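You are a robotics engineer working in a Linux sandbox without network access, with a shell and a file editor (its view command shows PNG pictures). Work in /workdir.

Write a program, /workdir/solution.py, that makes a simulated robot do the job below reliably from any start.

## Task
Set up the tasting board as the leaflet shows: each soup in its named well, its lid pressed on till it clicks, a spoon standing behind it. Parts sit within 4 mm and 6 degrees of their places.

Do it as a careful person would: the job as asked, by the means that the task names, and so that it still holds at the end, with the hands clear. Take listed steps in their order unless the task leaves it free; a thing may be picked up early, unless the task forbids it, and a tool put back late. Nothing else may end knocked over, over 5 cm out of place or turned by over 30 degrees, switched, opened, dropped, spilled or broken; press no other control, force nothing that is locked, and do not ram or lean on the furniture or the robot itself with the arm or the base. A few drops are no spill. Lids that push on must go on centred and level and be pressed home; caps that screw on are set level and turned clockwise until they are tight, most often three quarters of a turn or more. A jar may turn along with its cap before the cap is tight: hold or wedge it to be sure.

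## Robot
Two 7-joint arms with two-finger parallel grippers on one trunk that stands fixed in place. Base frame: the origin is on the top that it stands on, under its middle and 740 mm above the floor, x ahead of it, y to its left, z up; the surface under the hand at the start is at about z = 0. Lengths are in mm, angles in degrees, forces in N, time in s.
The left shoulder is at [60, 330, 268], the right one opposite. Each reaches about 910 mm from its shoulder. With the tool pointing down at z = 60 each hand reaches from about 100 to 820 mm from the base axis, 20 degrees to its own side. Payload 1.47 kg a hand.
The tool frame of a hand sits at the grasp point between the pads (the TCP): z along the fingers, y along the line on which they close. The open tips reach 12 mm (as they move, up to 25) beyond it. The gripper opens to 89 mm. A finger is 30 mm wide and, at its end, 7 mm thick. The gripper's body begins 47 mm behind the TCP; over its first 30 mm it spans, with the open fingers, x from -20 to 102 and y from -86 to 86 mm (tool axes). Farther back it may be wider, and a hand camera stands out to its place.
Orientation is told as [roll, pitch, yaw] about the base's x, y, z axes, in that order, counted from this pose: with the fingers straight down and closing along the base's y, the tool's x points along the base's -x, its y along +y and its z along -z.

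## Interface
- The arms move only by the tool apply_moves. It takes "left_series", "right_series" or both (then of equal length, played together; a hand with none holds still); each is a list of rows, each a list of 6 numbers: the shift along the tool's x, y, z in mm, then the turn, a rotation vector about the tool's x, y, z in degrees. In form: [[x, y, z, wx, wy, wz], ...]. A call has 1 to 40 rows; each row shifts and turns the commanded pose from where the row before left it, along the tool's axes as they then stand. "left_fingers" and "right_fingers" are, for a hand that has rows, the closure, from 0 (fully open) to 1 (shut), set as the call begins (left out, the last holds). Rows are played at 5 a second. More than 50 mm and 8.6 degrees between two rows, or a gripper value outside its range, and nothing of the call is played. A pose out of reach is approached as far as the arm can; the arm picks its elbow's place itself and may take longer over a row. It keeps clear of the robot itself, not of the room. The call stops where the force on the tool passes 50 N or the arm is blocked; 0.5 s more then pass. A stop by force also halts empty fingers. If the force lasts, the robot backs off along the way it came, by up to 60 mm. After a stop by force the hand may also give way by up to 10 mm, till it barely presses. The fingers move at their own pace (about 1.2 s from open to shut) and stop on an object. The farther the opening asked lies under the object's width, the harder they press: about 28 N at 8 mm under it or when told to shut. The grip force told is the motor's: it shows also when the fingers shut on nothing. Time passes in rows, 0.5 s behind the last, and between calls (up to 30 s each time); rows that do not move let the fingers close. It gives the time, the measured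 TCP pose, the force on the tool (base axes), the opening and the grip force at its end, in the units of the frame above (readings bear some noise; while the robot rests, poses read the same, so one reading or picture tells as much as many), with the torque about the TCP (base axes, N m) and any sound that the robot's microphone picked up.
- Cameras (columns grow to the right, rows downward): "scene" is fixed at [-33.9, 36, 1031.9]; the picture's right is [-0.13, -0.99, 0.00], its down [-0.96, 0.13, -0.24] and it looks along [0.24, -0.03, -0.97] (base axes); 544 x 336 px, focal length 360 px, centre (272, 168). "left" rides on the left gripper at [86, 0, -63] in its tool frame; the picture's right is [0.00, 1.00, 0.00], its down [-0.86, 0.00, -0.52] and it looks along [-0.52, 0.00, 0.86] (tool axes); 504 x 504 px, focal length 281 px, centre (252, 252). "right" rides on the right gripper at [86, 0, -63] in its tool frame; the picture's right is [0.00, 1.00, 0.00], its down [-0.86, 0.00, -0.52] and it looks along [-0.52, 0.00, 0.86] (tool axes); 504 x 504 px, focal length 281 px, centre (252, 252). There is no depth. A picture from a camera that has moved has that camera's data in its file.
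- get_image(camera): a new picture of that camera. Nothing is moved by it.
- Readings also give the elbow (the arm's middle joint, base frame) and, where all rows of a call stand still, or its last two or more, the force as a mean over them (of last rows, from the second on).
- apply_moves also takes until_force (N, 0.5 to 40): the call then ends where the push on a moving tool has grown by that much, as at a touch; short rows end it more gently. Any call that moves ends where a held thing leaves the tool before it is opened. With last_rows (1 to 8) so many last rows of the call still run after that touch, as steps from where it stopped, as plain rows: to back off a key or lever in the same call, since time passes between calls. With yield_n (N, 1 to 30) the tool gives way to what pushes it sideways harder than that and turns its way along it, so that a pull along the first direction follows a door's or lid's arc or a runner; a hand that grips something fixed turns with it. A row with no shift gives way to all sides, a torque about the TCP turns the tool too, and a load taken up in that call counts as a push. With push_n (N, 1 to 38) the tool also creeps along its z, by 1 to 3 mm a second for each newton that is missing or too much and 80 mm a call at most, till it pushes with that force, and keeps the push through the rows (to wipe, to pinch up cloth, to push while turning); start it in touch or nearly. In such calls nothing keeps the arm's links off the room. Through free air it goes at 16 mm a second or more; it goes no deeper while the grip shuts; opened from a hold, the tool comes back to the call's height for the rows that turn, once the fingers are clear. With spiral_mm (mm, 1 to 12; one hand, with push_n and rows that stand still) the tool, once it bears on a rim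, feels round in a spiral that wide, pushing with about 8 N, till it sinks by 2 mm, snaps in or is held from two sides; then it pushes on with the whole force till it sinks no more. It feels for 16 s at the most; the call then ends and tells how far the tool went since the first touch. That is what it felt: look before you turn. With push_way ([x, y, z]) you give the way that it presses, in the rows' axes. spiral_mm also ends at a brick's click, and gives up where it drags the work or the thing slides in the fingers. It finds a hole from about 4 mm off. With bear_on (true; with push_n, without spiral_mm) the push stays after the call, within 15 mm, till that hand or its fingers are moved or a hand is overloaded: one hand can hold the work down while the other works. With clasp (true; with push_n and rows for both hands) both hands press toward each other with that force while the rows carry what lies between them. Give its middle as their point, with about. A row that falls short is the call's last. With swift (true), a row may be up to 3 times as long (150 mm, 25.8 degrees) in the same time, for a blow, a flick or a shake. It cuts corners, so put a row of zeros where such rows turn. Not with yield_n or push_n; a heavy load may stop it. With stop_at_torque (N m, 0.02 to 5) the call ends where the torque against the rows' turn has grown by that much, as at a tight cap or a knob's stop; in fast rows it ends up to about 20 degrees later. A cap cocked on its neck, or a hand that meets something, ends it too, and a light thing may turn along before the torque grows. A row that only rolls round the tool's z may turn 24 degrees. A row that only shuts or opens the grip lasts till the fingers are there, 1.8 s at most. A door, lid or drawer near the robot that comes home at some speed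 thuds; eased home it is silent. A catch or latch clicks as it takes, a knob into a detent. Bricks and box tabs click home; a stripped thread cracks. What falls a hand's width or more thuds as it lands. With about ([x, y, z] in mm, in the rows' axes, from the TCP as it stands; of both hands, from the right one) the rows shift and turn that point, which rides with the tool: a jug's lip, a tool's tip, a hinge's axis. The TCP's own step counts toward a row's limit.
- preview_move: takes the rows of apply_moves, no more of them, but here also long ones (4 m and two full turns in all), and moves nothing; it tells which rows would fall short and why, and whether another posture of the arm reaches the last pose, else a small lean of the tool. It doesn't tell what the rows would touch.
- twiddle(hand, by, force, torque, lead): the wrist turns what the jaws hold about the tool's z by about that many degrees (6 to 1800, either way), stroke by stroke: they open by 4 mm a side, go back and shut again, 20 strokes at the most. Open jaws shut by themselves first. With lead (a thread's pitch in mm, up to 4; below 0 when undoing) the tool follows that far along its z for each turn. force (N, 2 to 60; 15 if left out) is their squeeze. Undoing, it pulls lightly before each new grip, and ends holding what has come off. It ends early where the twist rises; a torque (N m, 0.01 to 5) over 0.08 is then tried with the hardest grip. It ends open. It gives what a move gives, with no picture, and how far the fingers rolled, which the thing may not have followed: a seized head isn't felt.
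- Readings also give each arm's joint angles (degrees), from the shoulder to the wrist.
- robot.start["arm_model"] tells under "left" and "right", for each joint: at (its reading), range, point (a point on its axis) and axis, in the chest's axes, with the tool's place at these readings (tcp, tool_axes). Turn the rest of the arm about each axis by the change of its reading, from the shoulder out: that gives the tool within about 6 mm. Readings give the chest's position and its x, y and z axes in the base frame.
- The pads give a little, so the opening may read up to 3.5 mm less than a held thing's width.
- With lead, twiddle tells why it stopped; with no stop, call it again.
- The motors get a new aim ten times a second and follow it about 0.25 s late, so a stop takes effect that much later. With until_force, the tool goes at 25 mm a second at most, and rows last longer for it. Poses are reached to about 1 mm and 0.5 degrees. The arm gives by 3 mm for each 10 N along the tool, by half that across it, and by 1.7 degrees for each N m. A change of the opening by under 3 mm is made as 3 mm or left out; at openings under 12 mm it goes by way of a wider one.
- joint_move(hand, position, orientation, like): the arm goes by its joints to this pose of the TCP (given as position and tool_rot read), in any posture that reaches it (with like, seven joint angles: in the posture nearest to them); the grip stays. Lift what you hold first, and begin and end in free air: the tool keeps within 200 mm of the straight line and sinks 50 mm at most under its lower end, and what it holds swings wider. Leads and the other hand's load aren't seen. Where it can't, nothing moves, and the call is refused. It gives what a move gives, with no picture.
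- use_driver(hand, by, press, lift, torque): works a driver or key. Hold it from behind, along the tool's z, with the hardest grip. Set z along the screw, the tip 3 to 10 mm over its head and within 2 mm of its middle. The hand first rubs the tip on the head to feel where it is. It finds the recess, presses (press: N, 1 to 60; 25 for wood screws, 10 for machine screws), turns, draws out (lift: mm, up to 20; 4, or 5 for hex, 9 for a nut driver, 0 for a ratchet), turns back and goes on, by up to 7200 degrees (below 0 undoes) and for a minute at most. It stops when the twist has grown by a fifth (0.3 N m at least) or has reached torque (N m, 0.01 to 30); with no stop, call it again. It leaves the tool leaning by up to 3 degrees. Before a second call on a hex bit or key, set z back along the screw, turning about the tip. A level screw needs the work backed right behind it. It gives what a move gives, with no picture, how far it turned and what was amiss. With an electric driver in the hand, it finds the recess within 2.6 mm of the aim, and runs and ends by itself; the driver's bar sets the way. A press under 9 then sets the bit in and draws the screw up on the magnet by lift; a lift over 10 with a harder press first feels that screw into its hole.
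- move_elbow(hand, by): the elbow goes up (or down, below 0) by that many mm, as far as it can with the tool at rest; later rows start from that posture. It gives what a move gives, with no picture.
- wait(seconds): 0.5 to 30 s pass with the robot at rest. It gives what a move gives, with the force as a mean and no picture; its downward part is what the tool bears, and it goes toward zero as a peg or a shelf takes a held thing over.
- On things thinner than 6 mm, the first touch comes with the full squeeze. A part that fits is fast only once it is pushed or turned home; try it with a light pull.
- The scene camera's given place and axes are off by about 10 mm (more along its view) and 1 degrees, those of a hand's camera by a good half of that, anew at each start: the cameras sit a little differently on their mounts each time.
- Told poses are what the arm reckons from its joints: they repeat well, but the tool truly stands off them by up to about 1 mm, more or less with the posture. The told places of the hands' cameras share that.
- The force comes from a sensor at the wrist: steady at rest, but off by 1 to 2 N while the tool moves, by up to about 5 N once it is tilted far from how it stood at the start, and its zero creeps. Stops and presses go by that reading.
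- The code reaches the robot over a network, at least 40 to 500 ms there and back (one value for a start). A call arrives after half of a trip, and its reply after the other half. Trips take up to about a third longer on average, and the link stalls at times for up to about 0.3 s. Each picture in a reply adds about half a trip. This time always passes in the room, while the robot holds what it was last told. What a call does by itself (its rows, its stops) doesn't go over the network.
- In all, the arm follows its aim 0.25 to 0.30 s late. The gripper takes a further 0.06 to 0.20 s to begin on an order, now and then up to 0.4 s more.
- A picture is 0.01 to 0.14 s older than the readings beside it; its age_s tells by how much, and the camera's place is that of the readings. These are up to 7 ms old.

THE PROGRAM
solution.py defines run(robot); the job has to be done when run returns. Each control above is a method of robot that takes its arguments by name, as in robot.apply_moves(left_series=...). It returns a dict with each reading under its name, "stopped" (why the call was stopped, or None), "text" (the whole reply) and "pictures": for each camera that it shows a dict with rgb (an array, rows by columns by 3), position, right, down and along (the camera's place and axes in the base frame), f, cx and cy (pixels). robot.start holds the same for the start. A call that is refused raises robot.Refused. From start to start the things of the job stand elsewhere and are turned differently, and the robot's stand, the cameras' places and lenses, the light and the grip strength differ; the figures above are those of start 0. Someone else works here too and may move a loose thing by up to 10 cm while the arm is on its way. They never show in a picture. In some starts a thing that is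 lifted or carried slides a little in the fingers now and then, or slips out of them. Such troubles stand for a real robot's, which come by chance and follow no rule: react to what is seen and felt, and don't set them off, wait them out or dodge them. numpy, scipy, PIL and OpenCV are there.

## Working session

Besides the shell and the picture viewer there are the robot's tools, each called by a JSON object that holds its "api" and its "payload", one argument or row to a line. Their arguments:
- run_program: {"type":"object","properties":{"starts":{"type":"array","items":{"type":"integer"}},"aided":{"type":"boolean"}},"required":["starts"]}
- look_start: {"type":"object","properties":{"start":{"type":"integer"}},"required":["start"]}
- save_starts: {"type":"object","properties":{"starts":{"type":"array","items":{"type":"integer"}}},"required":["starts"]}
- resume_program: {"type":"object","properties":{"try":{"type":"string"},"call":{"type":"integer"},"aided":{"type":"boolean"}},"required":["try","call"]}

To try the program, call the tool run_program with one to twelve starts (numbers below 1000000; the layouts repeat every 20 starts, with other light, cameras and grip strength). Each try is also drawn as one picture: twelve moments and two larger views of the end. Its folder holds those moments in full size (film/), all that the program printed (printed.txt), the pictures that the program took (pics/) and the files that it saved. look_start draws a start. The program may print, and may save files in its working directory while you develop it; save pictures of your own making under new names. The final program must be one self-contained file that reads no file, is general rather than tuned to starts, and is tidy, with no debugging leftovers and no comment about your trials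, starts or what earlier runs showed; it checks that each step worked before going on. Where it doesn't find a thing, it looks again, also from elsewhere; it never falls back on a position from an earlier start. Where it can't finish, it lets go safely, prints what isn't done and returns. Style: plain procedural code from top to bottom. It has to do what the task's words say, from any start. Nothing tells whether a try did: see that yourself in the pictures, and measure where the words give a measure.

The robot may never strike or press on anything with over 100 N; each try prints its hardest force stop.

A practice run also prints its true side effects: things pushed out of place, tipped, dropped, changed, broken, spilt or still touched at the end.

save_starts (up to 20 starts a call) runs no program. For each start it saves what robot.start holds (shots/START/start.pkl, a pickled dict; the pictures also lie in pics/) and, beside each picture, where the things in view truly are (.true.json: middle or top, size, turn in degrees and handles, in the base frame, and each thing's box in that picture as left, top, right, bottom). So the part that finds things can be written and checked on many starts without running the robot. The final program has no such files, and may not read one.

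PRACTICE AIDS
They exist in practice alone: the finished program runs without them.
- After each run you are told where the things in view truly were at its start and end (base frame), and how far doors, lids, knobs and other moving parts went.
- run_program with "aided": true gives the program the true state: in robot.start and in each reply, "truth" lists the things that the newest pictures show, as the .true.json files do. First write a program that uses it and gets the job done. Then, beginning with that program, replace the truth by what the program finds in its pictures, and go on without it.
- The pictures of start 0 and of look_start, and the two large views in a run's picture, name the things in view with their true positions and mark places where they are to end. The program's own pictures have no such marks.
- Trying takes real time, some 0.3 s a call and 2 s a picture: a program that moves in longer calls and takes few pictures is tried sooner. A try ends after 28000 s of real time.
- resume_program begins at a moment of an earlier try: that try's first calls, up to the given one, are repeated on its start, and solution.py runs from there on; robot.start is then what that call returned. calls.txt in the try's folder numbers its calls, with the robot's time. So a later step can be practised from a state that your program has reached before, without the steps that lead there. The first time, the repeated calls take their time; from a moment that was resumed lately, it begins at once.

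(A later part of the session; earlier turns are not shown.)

```bash
cd /workdir; awk '$1>=60 && $1<=83' runs/046_start45/log.txt | grep -v "^ *#\|^==" | cut -c1-330; echo; awk '$1>=186 && $1<=192' runs/046_start45/log.txt | grep -v "^ *#\|^==" | cut -c1-400
```

```text
60 r PIC 
61 r apply {'right_fingers': 0.0} [310.1, -354.3, 180.0] [-0.1, -0.3, 129.4] F [-0.2, 0.4, -0.1] w 88.8 q [60, -75, -52, 156, -49, 90, 92] t 316.1 
62 r PIC 
63 r apply {'right_fingers': 0.0} [309.7, -354.5, 180.2] [-0.2, 0.0, -145.8] F [-0.3, 0.4, -0.2] w 88.8 q [73, -91, -54, 154, -57, 105, 17] t 320.4 
64 r PIC 
65 r apply {'right_fingers': 0.0} [309.5, -354.2, 180.1] [0.0, 0.1, -60.7] F [-0.3, 0.1, 0.0] w 88.8 q [78, -98, -53, 154, -60, 113, -64] t 324.7 
66 r PIC 
67 r apply {'right_fingers': 0.0} [322.3, -354.0, 135.2] [-0.4, 0.1, -60.2] F [-0.2, 0.5, 0.1] w 88.8 q [74, -96, -63, 156, -68, 107, -67] t 331.7 
68 r PIC 
69 r apply {'right_fingers': 0.0} [322.4, -354.5, 134.7] [-0.1, -0.2, -145.4] F [0.0, 0.3, -0.1] w 88.8 q [67, -84, -63, 158, -63, 94, 13] t 336.0 
70 r PIC 
71 r apply {'right_fingers': 0.0} [322.7, -354.6, 134.8] [0.1, -0.2, 129.8] F [-0.3, -0.1, -0.3] w 88.8 q [59, -69, -60, 159, -56, 80, 91] t 340.3 
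72 r PIC 
73 r apply {'right_fingers': 0.0} [322.3, -354.8, 134.9] [0.1, 0.2, 49.7] F [-0.1, -0.2, -0.2] w 88.8 q [48, -55, -53, 161, -45, 68, 162] t 344.4 
74 r PIC 
75 r apply  [322.3, -354.1, 259.9] [0.1, 0.1, 49.8] F [-0.3, 0.0, -0.2] w 88.8 q [50, -59, -38, 145, -32, 88, 160] t 349.4 
76 r joint  [349.9, -354.3, 329.9] [-0.1, 0.2, -89.9] F [0.0, 0.0, -0.1] w 88.8 q [-3, -37, -1, 132, -1, 84, -94] t 355.4 
78 l apply {'left_fingers': 0.18} [348.4, 446.1, 328.8] [-0.1, -0.4, 90.3] F [-0.4, 0.0, 0.4] w 63.6 q [50, -55, -43, 127, -35, 98, -73] t 359.3 ['the left forearm leant on something, up to 64 N', 'hardest press of base, trunk or arm so far: 57 N', 'stopped in row 1 (left hand): the arm was blocked (forearm on something outside)
79 l apply  [350.3, 445.3, 330.1] [0.1, 0.1, 89.8] F [-0.4, 0.0, 0.3] w 63.6 q [50, -55, -43, 127, -34, 98, -74] t 360.5 ['hardest press of base, trunk or arm so far: 57 N']
80 l apply  [296.7, 210.9, 204.9] [0.5, 30.2, 99.4] F [-0.3, 0.1, 0.3] w 63.6 q [47, -68, -42, 168, -15, 56, -52] t 368.4 ['the left forearm leant on something, up to 132 N', 'hardest press of base, trunk or arm so far: 127 N', 'stopped in row 31 (left hand): the arm was blocked (forearm on something outside); the commanded pose
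81 l apply  [304.5, 247.3, 226.0] [0.0, 25.9, 97.4] F [-0.5, 0.3, 0.2] w 63.6 q [46, -67, -41, 161, -17, 66, -55] t 370.2 ['hardest press of base, trunk or arm so far: 127 N']
82 l apply {'until_force': 3} [305.2, 249.3, 227.0] [0.3, 25.8, 98.1] F [-0.9, -0.9, 1.7] w 63.6 q [48, -69, -43, 161, -19, 67, -52] t 372.8 ['the left forearm leant on something, up to 563 N', 'hardest press of base, trunk or arm so far: 560 N', 'stopped in row 2 (left hand): the arm was blocked (forearm on something outside); 
83 l apply  [305.2, 244.2, 229.3] [-0.1, 26.1, 97.1] F [-0.2, 0.1, 0.3] w 63.6 q [49, -69, -43, 161, -19, 66, -52] t 374.0 ['hardest press of base, trunk or arm so far: 560 N']

186 r PREVIEW right hand would fall short: row 4, 5, 6, 7, 8 (row 4: the arm would meet the robot's body; short by 2.0 mm and 32.0 degrees; another posture of the a
187 r apply  [341.0, -301.6, 260.1] [0.1, 0.1, -52.2] F [0.0, 0.0, -0.4] w 88.5 q [118, 64, -135, 142, 39, 93, -164] t 630.8 ['hardest press of base, trunk or arm so far: 560 N']
188 r joint  [349.5, -354.4, 330.3] [-0.2, 0.2, -90.0] F [-0.2, -0.1, -0.4] w 88.5 q [-3, -37, -1, 132, -1, 84, -94] t 635.1 ['hardest press of base, trunk or arm so far: 560 N']
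190 l apply {'left_fingers': 0.18} [349.9, 446.2, 329.4] [-0.3, -0.2, 90.7] F [-0.1, -0.2, 0.2] w 88.8 q [52, -57, -44, 127, -36, 99, -71] t 638.3 ['the left forearm leant on something, up to 75 N', 'hardest press of base, trunk or arm so far: 560 N', 'stopped in row 1 (left hand): the arm was blocked (forearm on something outside); the commanded pose is now the measured one']
191 l apply  [349.0, 445.8, 331.1] [-0.3, -0.2, 89.9] F [-0.1, 0.3, 0.2] w 88.8 q [52, -57, -43, 127, -36, 99, -72] t 639.4 ['the left forearm leant on something, up to 9 N', 'hardest press of base, trunk or arm so far: 560 N']
192 l apply {'left_fingers': 0.0} [349.2, 445.9, 331.1] [-0.3, -0.1, 89.9] F [-0.2, 0.5, 0.3] w 88.8 q [52, -57, -43, 127, -36, 99, -72] t 640.5 ['hardest press of base, trunk or arm so far: 560 N']
```

```bash
cd /workdir; sed -n '/fallen grip right \[ 338.5/,/fallen grip right \[ 515.2/p' runs/046_start45/log.txt | grep -v "apply {'[a-z]*_fingers': 0.0}" | cut -c1-200 | head -70
```

```text
   # fallen grip right [ 338.5 -294.6   24.4   60.  -248.9] -119.42
246 r apply {'right_fingers': 0.18} [337.9, -293.8, 93.6] [-0.1, 59.8, 111.1] F [-1.4, 0.5, -0.3] w 72.5 q [14, 1, 32, 155, -56, 72, 158] t 775.1 ['hardest press of base, trunk or arm so far: 560 N']
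247 r apply  [338.0, -294.6, 54.4] [-0.2, 59.9, 110.9] F [-1.5, 0.6, 0.0] w 72.5 q [14, 12, 30, 153, -62, 72, 166] t 777.2 ['hardest press of base, trunk or arm so far: 560 N']
248 r apply {'until_force': 3} [338.8, -293.8, 32.5] [-0.2, 59.9, 110.9] F [-1.4, 0.5, 0.0] w 72.5 q [15, 18, 29, 151, -66, 73, 170] t 779.2 ['hardest press of base, trunk or arm so far: 560 N']
249 r apply {'until_force': 3} [338.6, -294.9, 22.1] [-0.1, 59.9, 110.9] F [-1.4, 0.5, 0.3] w 72.5 q [15, 20, 28, 151, -67, 73, 172] t 781.3 ['hardest press of base, trunk or arm so far: 560 N']
250 r apply {'right_fingers': 0.46} [338.4, -293.9, 24.0] [0.0, 60.0, 111.0] F [-2.9, 1.9, 5.8] w 56.8 q [15, 20, 28, 151, -67, 73, 172] t 783.0 ['hardest press of base, trunk or arm so far: 560 N']
251 r apply  [336.3, -306.9, 42.7] [-0.2, 59.9, 110.9] F [-1.2, 0.4, -0.3] w 56.8 q [14, 13, 28, 154, -66, 71, 168] t 784.9 ['hardest press of base, trunk or arm so far: 560 N']
252 r apply  [336.5, -306.4, 84.6] [-0.2, 59.9, 110.9] F [-1.2, 0.6, 0.1] w 56.8 q [14, 2, 30, 157, -59, 71, 159] t 786.9 ['hardest press of base, trunk or arm so far: 560 N']
== put_aside right
254 r apply  [239.3, 306.2, 115.3] [0.3, -60.0, 163.9] F [-1.7, -0.8, 1.3] w 56.8 q [43, 66, 28, 55, 32, 83, 66] t 794.9 ['hardest press of base, trunk or arm so far: 560 N']
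255 r apply {'until_force': 3} [240.5, 305.1, 74.1] [0.5, -60.0, 163.7] F [-1.5, -0.6, 1.5] w 56.8 q [44, 70, 28, 54, 31, 81, 64] t 797.7 ['hardest press of base, trunk or arm so far: 560 N']
256 r apply {'until_force': 3} [239.6, 305.1, 64.2] [0.4, -60.0, 163.8] F [-1.6, -0.4, 1.3] w 56.8 q [44, 71, 28, 53, 31, 81, 63] t 799.2 ['hardest press of base, trunk or arm so far: 560 N']
257 r apply {'right_fingers': 0.11} [239.6, 305.1, 64.3] [0.4, -60.0, 163.8] F [-1.7, -0.6, 1.2] w 78.7 q [44, 71, 28, 53, 31, 81, 63] t 800.7 ['hardest press of base, trunk or arm so far: 560 N']
258 r apply {'right_fingers': 0.11} [239.6, 305.1, 64.3] [0.4, -60.0, 163.8] F [-1.4, -0.6, 1.4] w 78.7 q [44, 71, 28, 53, 31, 81, 63] t 801.8 ['hardest press of base, trunk or arm so far: 560 N']
259 r apply  [239.5, 305.3, 179.9] [0.4, -59.9, 163.8] F [-1.6, -0.4, 1.2] w 78.7 q [42, 60, 29, 54, 33, 86, 70] t 804.0 ['hardest press of base, trunk or arm so far: 560 N']
== hunt lid -40
261 r PIC 
   # BOARD [ 0.6 -0.9  0.   0.   0.7] 0.95
262 r apply  [367.2, 43.0, 260.6] [-0.2, 0.0, 105.5] F [0.0, 0.1, -0.2] w 88.8 q [37, 1, 13, 110, 0, 68, 125] t 810.3 ['hardest press of base, trunk or arm so far: 560 N']
263 r joint  [350.1, -354.6, 330.3] [0.1, -0.2, -90.2] F [-0.2, -0.1, 0.0] w 88.8 q [-3, -37, -1, 133, -1, 84, -94] t 815.7 ['hardest press of base, trunk or arm so far: 560 N']
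265 r PIC 
267 r PIC 
269 r PIC 
271 r PIC 
   # located [308.5 -78.4  49.   72.1   0.4] 0.44
273 r PIC 
275 r PIC 
277 r PIC 
279 r PIC 
   # located [325.2 -68.8  45.4 113.2   1.1] 0.36
281 r PIC 
283 r PIC 
285 r PIC 
287 r PIC 
   # located [ 512.9 -139.9   28.8   92.2   -3.5] 0.47
289 r PIC 
291 r PIC 
293 r PIC 
295 r PIC 
   # located [ 515.3 -116.5   25.6   94.9   -3.4] 0.46
297 r PIC 
299 r PIC 
301 r PIC 
303 r PIC 
   # located None 0
305 r PIC spoon d[15.1, 23.4, -128.5] z[6.0, 97.0] yaw-84.0 tilt0
307 r PIC spoon d[15.7, 23.2, -128.0] z[6.0, 97.0] yaw-84.0 tilt0
309 r PIC spoon d[15.6, 23.3, -128.3] z[6.0, 97.0] yaw-84.0 tilt0
311 r PIC spoon d[15.6, 23.5, -128.1] z[6.0, 97.0] yaw-84.0 tilt0
   # located [ 443.5 -322.5   17.5  152.7    8.4] 0.43
313 r PIC spoon d[4.9, -8.8, -83.7] z[6.0, 97.0] yaw-84.0 tilt0
315 r PIC spoon d[5.2, -8.8, -83.4] z[6.0, 97.0] yaw-84.0 tilt0
317 r PIC spoon d[4.9, -8.3, -83.6] z[6.0, 97.0] yaw-84.0 tilt0
319 r PIC spoon d[4.7, -8.7, -83.9] z[6.0, 97.0] yaw-84.0 tilt0
   # located [ 438.4 -300.9   28.3   33.8 -122.8] 0.4
   # TRUE [(array([-282.3,    8.5,  -16.6]), 0)]
== lift_fallen lid -40
   # fallen grip right [ 515.2 -117.1   37.3   40.   -13.4] -54.95
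```

```bash
cd /workdir && ./build.sh && wc -l src/* && cat src/a_head.py src/b_motion.py
```

```text
1532 solution.py
   88 src/a_head.py
  198 src/b_motion.py
  103 src/c_stray.py
  317 src/c_vision.py
  206 src/d_plan.py
   26 src/dev0.py
   45 src/dev1.py
   20 src/dev2.py
  558 src/e_job.py
   62 src/z_dev.py
 1623 total
"""Sets up the soup tasting board: cups into their wells, lids pressed on, spoons stood behind.

Lengths are in mm and angles in degrees, in the base frame. A pose is (x, y, z, pitch, yaw).
For a hand, the pitch leans the tool about the line on which its fingers close, and the yaw
counts on past half a turn, so that it also tells how far the wrist is wound.
"""
from itertools import product

import cv2
import numpy as np
from scipy.ndimage import map_coordinates
from scipy.optimize import least_squares, minimize
from scipy.spatial.transform import Rotation

SIDE = {"left": 1, "right": -1}
OTHER = {"left": "right", "right": "left"}
SHOULDER = {"left": np.array([60.0, 330, 268]), "right": np.array([60.0, -330, 268])}
LEAST_SPAN = {"left": 140, "right": 100}   # a folded arm may swing its elbow out, and on the left is a wall
TOOL_DOWN = np.diag([-1.0, 1.0, -1.0])
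FULL_WIDTH = 88.8
EASY, CRAMPED, BENT_BACK, BLOCKED = range(4)
TRIALS = ((10, EASY), (40, CRAMPED), (60, BENT_BACK))   # how many of the best ways are tried at each strain

# The board, in its own axes: x away from the label strip, y along the row of wells.
WELL_YS = (120, 40, -40, -120)
BOARD_TOP, HOLE_X = 22.6, 50.0
TABLE_HALF, TABLE_BACK = 600, 265   # the free top, counted from the board in its middle
BLOCK_YS = (66, 22, -22, -66)
BLOCK_TOP, BLOCK_FLOOR = 22.0, 6.0
BOWL_MIDDLE = 76.0                  # along a spoon from the end of its handle
TIP_ROUNDING = np.array([1.0, 0, 1.4])   # from that end to where its rounded outline shows
CARRY_HEIGHT = 32.0                 # of a carried thing's underside over the bare table
SLIDE_ROOM = 24.0                   # and over other things, as it may slide down in the fingers
PATIENCE = 2400                     # s after which nothing more is begun
SOUP_HUES = {"tomato": 15, "corn": 51, "split pea": 75}
DARK_SOUP = "black bean"

# A tint is log(red / green), log(blue / green). Per soup: the way in which the tint of its cup
# differs from that of the wood, and by how much at least.
WOOD_TINT = (0.14, -0.2)
SOUP_TINTS = {"tomato": (1, 0, 0.08), "corn": (0, -1, 0.03), "split pea": (-0.8, -0.6, 0.05), "black bean": (-0.5, 0.87, 0.1)}

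# A thing's pose is that of its marked point: a cup's rim, a lid's flange, a spoon's lower end.
# Per kind: that point's height over the thing's underside and its height where the thing belongs,
# how far the TCP stands above it in the grip, the thing's radius, and its width in the grip.
KINDS = {
    "cup": {"depth": 44.2, "to": 53.2, "above": 1.0, "radius": 26.0, "open": 70, "shut": 46, "width": 50},
    "lid": {"depth": 7.4, "to": 56.6, "above": 25.0, "radius": 28.4, "open": 52, "shut": 28, "width": 37},
    "spoon": {"depth": 0.0, "to": 9.0, "above": 73.0, "radius": 3.0, "open": 30, "shut": 0, "width": 6},
}
# Where along its axis a fallen thing may be gripped, the best place first.
FALLEN_GRIPS = {"cup": (-2,), "lid": (-3.7,), "spoon": (42, 33, 24, 15)}
# How far the hand may lean to set a righted thing down. A lid may drop the last bit.
PUT_PITCHES = {"cup": (-30, 70), "lid": (-60, 70)}

readings = {}   # the robot's latest readings
sounds = []     # what has been heard since the thing in hand was taken to its place
aim = {}        # per hand: the commanded pose and the commanded tool axes
mount = {}      # per hand: how its camera really sits (a shift and a turn in the camera's axes)
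white = {}      # per hand: the colour that white has in its camera
world = {}      # what was last seen of the things on the table


def turned(pose):
    return Rotation.from_euler("yz", np.asarray(pose, float)[..., 3:5], degrees=True).as_matrix()


def placed(pose, points):
    """Points given in the axes of a thing at this pose, in the base frame."""
    return np.asarray(points, float) @ turned(pose).T + pose[:3]


def gap(a, b):
    return float(np.hypot(a[0] - b[0], a[1] - b[1]))


def at_height(pose, z):
    return np.r_[pose[:2], z, pose[3:]]


def raised(pose, by):
    return pose + np.array([0, 0, by, 0, 0])


class Stuck(Exception):
    """A step cannot be done; the text tells why."""


# ---------------------------------------------------------------- moving the arms

def tool_axes(pose):
    return turned(pose) @ TOOL_DOWN


def bearing(hand, pose):
    out = np.asarray(pose)[..., :2] - SHOULDER[hand][:2]
    return np.degrees(np.arctan2(out[..., 1], out[..., 0]))


def winding(hand, pose):
    """How far the last joint is turned, from 0 at one end of its range to 360 at the other."""
    return SIDE[hand] * (np.asarray(pose)[..., 4] - bearing(hand, pose))


def arm_span(hand, poses):
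    """About how far the wrist stands from the shoulder at these poses."""
    along = tool_axes(poses)[..., 2]
    flange = poses[..., :3] - 247 * along - SHOULDER[hand]
    depth = (flange * along).sum(axis=-1)
    return np.hypot(depth, np.sqrt((flange ** 2).sum(axis=-1) - depth ** 2) - 76)


def within_reach(hand, poses):
    """Whether the arm takes these poses neither stretched, folded nor wound to its end."""
    flange, span = poses[..., :3] - 247 * tool_axes(poses)[..., 2], arm_span(hand, poses)
    own, other = (np.linalg.norm((flange - SHOULDER[arm])[..., :2], axis=-1) for arm in (hand, OTHER[hand]))
    clear = (other > 230) & ((own > 205) | (flange[..., 2] > 230))
    return clear & (span > LEAST_SPAN[hand]) & (span < 630) & (np.abs(winding(hand, poses) - 180) < 148)


def measured(hand):
    """The hand's pose as it reads, with the yaw wound as it was commanded, and its axes."""
    place, turn = np.array(readings[hand + "_position"]), readings[hand + "_tool_rot"]
    axes = Rotation.from_euler("xyz", turn, degrees=True).as_matrix()
    wound = aim[hand][0][4] if hand in aim else bearing(hand, place) + SIDE[hand] * (readings[hand + "_joint angles"][6] + 180)
    yaw = np.degrees(np.arctan2(-axes[0, 1], axes[1, 1]))
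    pitch = np.degrees(np.arctan2(-axes[2, 0], axes[2, 2]))
    return np.r_[place, pitch, yaw + 360 * round((wound - yaw) / 360)], axes @ TOOL_DOWN


def steps_along(start, waypoints, step, turn=7.5):
    """Poses from start through the waypoints, a row apart, easing in and out of each long leg."""
    poses = []
    for end in np.array(waypoints, float):
        span = max(np.linalg.norm(end[:3] - start[:3]) / step, np.hypot(*(end[3:] - start[3:])) / turn)
        pace = np.ones(max(int(np.ceil(span)), 1))
        if span > 1.5 and 8 < step <= 50:
            pace = np.r_[0.4, pace, 0.4]
        poses += [start + (end - start) * part for part in np.cumsum(pace) / pace.sum()]
        start = end
    return np.array(poses)


def rows_for(hand, poses):
    place, axes = aim[hand][0][:3], aim[hand][1]
    rows = []
    for pose in poses:
        new_axes = tool_axes(pose)
        turn = Rotation.from_matrix(axes.T @ new_axes).as_rotvec(degrees=True)
        rows.append(np.r_[axes.T @ (pose[:3] - place), turn].tolist())
        place, axes = pose[:3], new_axes
    return {hand + "_series": rows}


def arm_frames(hand, joints):
    """A point on each joint's axis, those axes, and the tool's place and axes, at these angles."""
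    model, points, axes = readings["arm_model"][hand], [], []
    steps = Rotation.from_rotvec(model["axis"] * (joints - model["at"])[:, None], degrees=True).as_matrix()
    turn, shift = np.eye(3), np.array(readings["chest position"])
    for point, axis, step in zip(np.array(model["point"]), np.array(model["axis"]), steps):
        points.append(turn @ point + shift)
        axes.append(turn @ axis)
        turn, shift = turn @ step, shift + turn @ (point - step @ point)
    return np.array(points), np.array(axes), turn @ model["tcp"] + shift, turn @ np.transpose(model["tool_axes"])


def strain(hand, waypoints):
    """Follows the arm through the waypoints as it goes with the least motion of its joints. Gives
    BLOCKED if it might meet the side wall or the table, BENT_BACK if the wrist would bend the wrong
    way, CRAMPED if the elbow would swing far or a joint near its end."""
    joints, worst = np.array(readings[hand + "_joint angles"], float), EASY
    fold = max(joints[3] + 0.5, 177) if hand == "left" else np.inf
    floor = min(arm_frames(hand, joints)[0][4, 2] - 1, 80)
    for pose in steps_along(aim[hand][0], waypoints, 25):
        points, axes, place, tool = arm_frames(hand, joints)
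        forearm = points[4] + axes[4] * (axes[4] @ (points[3] - points[4]))
        leftmost = max(points[3, 1] + 90 * abs(axes[3, 1]), forearm[1] + 40, *points[4:, 1])
        if leftmost > world["middle"][1] + TABLE_HALF - 70 or joints[3] > fold or points[4, 2] < floor:
            return BLOCKED
        cramped = abs(axes[3, 2]) > 0.72 or joints[3] > 174 or np.abs(joints[[0, 2, 4]]).max() > 150
        worst = max(worst, CRAMPED * cramped, BENT_BACK * (joints[5] < 0))
        error = np.r_[pose[:3] - place, 300 * Rotation.from_matrix(tool_axes(pose) @ tool.T).as_rotvec()]
        joints += np.degrees(np.linalg.lstsq(np.vstack([np.cross(axes, place - points).T, 300 * axes.T]), error, rcond=1e-3)[0])
    return worst


def can_follow(robot, hand, waypoints, allowed=BENT_BACK):
    """Whether the arm would get through the waypoints with no more than that strain."""
    if strain(hand, waypoints) > allowed:
        return False
    try:
        reply = robot.preview_move(**rows_for(hand, steps_along(aim[hand][0], waypoints, 300, 45)))
    except robot.Refused:
        return False
    return "fall short" not in reply["text"]


def move(robot, hand, waypoints, step=45, width=None, rest=0, retreat=True, **options):
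    """Moves through the waypoints; returns why the arm stopped early, or None. An arm that has
    run into something goes back a little along its way."""
    poses = steps_along(aim[hand][0], waypoints, step)
    poses = np.vstack([poses] + [poses[-1:]] * rest)
    if width is not None:
        options[hand + "_fingers"] = float(np.clip(1 - width / FULL_WIDTH, 0, 1))
    for first in range(0, len(poses), 40):
        part = poses[first:first + 40]
        reply = robot.apply_moves(**rows_for(hand, part), **options)
        readings.update(reply)
        sounds.extend(line for line in reply["text"].splitlines() if line.startswith("heard"))
        stopped = reply["stopped"] or ("out of reach" if "out of reach" in reply["text"] else None)
        if not stopped:
            aim[hand] = part[-1], tool_axes(part[-1])
            continue
        reached = np.argmin(np.linalg.norm(part[:, :3] - readings[hand + "_position"], axis=1))
        back = np.vstack([aim[hand][0], part[:reached]])[:-5:-1]
        nearest = at_height(part[reached], readings[hand + "_position"][2])
        aim[hand] = nearest, tool_axes(nearest)
        if "row's line" not in stopped:
            aim[hand] = measured(hand)
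        if "leant on" in reply["text"] and retreat:
            move(robot, hand, back, retreat=False)
        return stopped
    return None


def set_fingers(robot, hand, width):
    move(robot, hand, [aim[hand][0]], width=width)
    return readings[hand + "_gripper_width"]


def rise(robot, hand, z, step=30):
    """Goes straight up to that height, if the hand is lower."""
    top = at_height(aim[hand][0], z)
    for _ in range(3):
        if aim[hand][0][2] < z - 0.5:
            move(robot, hand, [top], step)


def lower(robot, hand, pose, force, step=4):
    """Goes gently down to a pose, taking out what the arm lags sideways; tells of a touch."""
    for left, pace in ((10, 5), (0, step)):
        if aim[hand][0][2] > pose[2] + left + 0.5:
            lag = np.clip(aim[hand][0][:2] - measured(hand)[0][:2], -1.5, 1.5)
            if move(robot, hand, [pose + np.r_[lag, left, 0, 0]], pace, until_force=force):
                return True
    return False


def way_between(start, pose, height):
    """Waypoints from start to a pose, at that height or above, over the open middle of the table."""
    first, last = (at_height(place, max(place[2], height)) for place in (start, pose))
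    way = [first, last, pose]
    if gap(first, last) > 90 or abs(first[4] - last[4]) > 20:
        way[1:1] = [np.r_[np.clip(place[0], 270, world["middle"][0] + 55), place[1:]] for place in (first, last)]
    return [place for place, before in zip(way, [start] + way) if np.abs(place - before).max() > 0.01] or [pose]


def travel(robot, hand, pose, height, step=45, width=None):
    """Takes an empty hand to a pose by way of that height; returns why it didn't get there, or None."""
    park(robot, OTHER[hand])
    if strain(hand, way_between(aim[hand][0], pose, height)) == BLOCKED:
        park(robot, hand)
    way = way_between(aim[hand][0], pose, height)
    return "no room for the elbow" if strain(hand, way) == BLOCKED else move(robot, hand, way, step, width)


def park(robot, hand):
    """Takes the hand aside and sets the elbow up; the left one leans away from the wall."""
    side, here = SIDE[hand], aim[hand][0]
    pose = np.array([350, side * max(side * world["middle"][1] + 400, 340), 330, 0, side * 90.0])
    if np.abs(here - pose).max() < 10:
        return
    clear = np.r_[np.clip(here[0], 270, world["middle"][0] + 55), here[1], max(here[2], 260), here[3:]]
    if np.abs(clear - here).max() > 1:
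        move(robot, hand, [at_height(here, max(here[2], 190)), clear])
    lean = 25 * (hand == "left")
    joints = [-side * bearing(hand, pose) - lean, -35, 0.7 * lean, 130, 0.4 * lean, 85, winding(hand, pose) - 180]
    try:
        readings.update(robot.joint_move(hand=hand, position=pose[:3].tolist(), orientation=[0.0, 0.0, pose[4]], like=joints))
        aim[hand] = pose, tool_axes(pose)
        if readings["stopped"]:
            aim[hand] = measured(hand)
    except robot.Refused:
        move(robot, hand, [pose])
```

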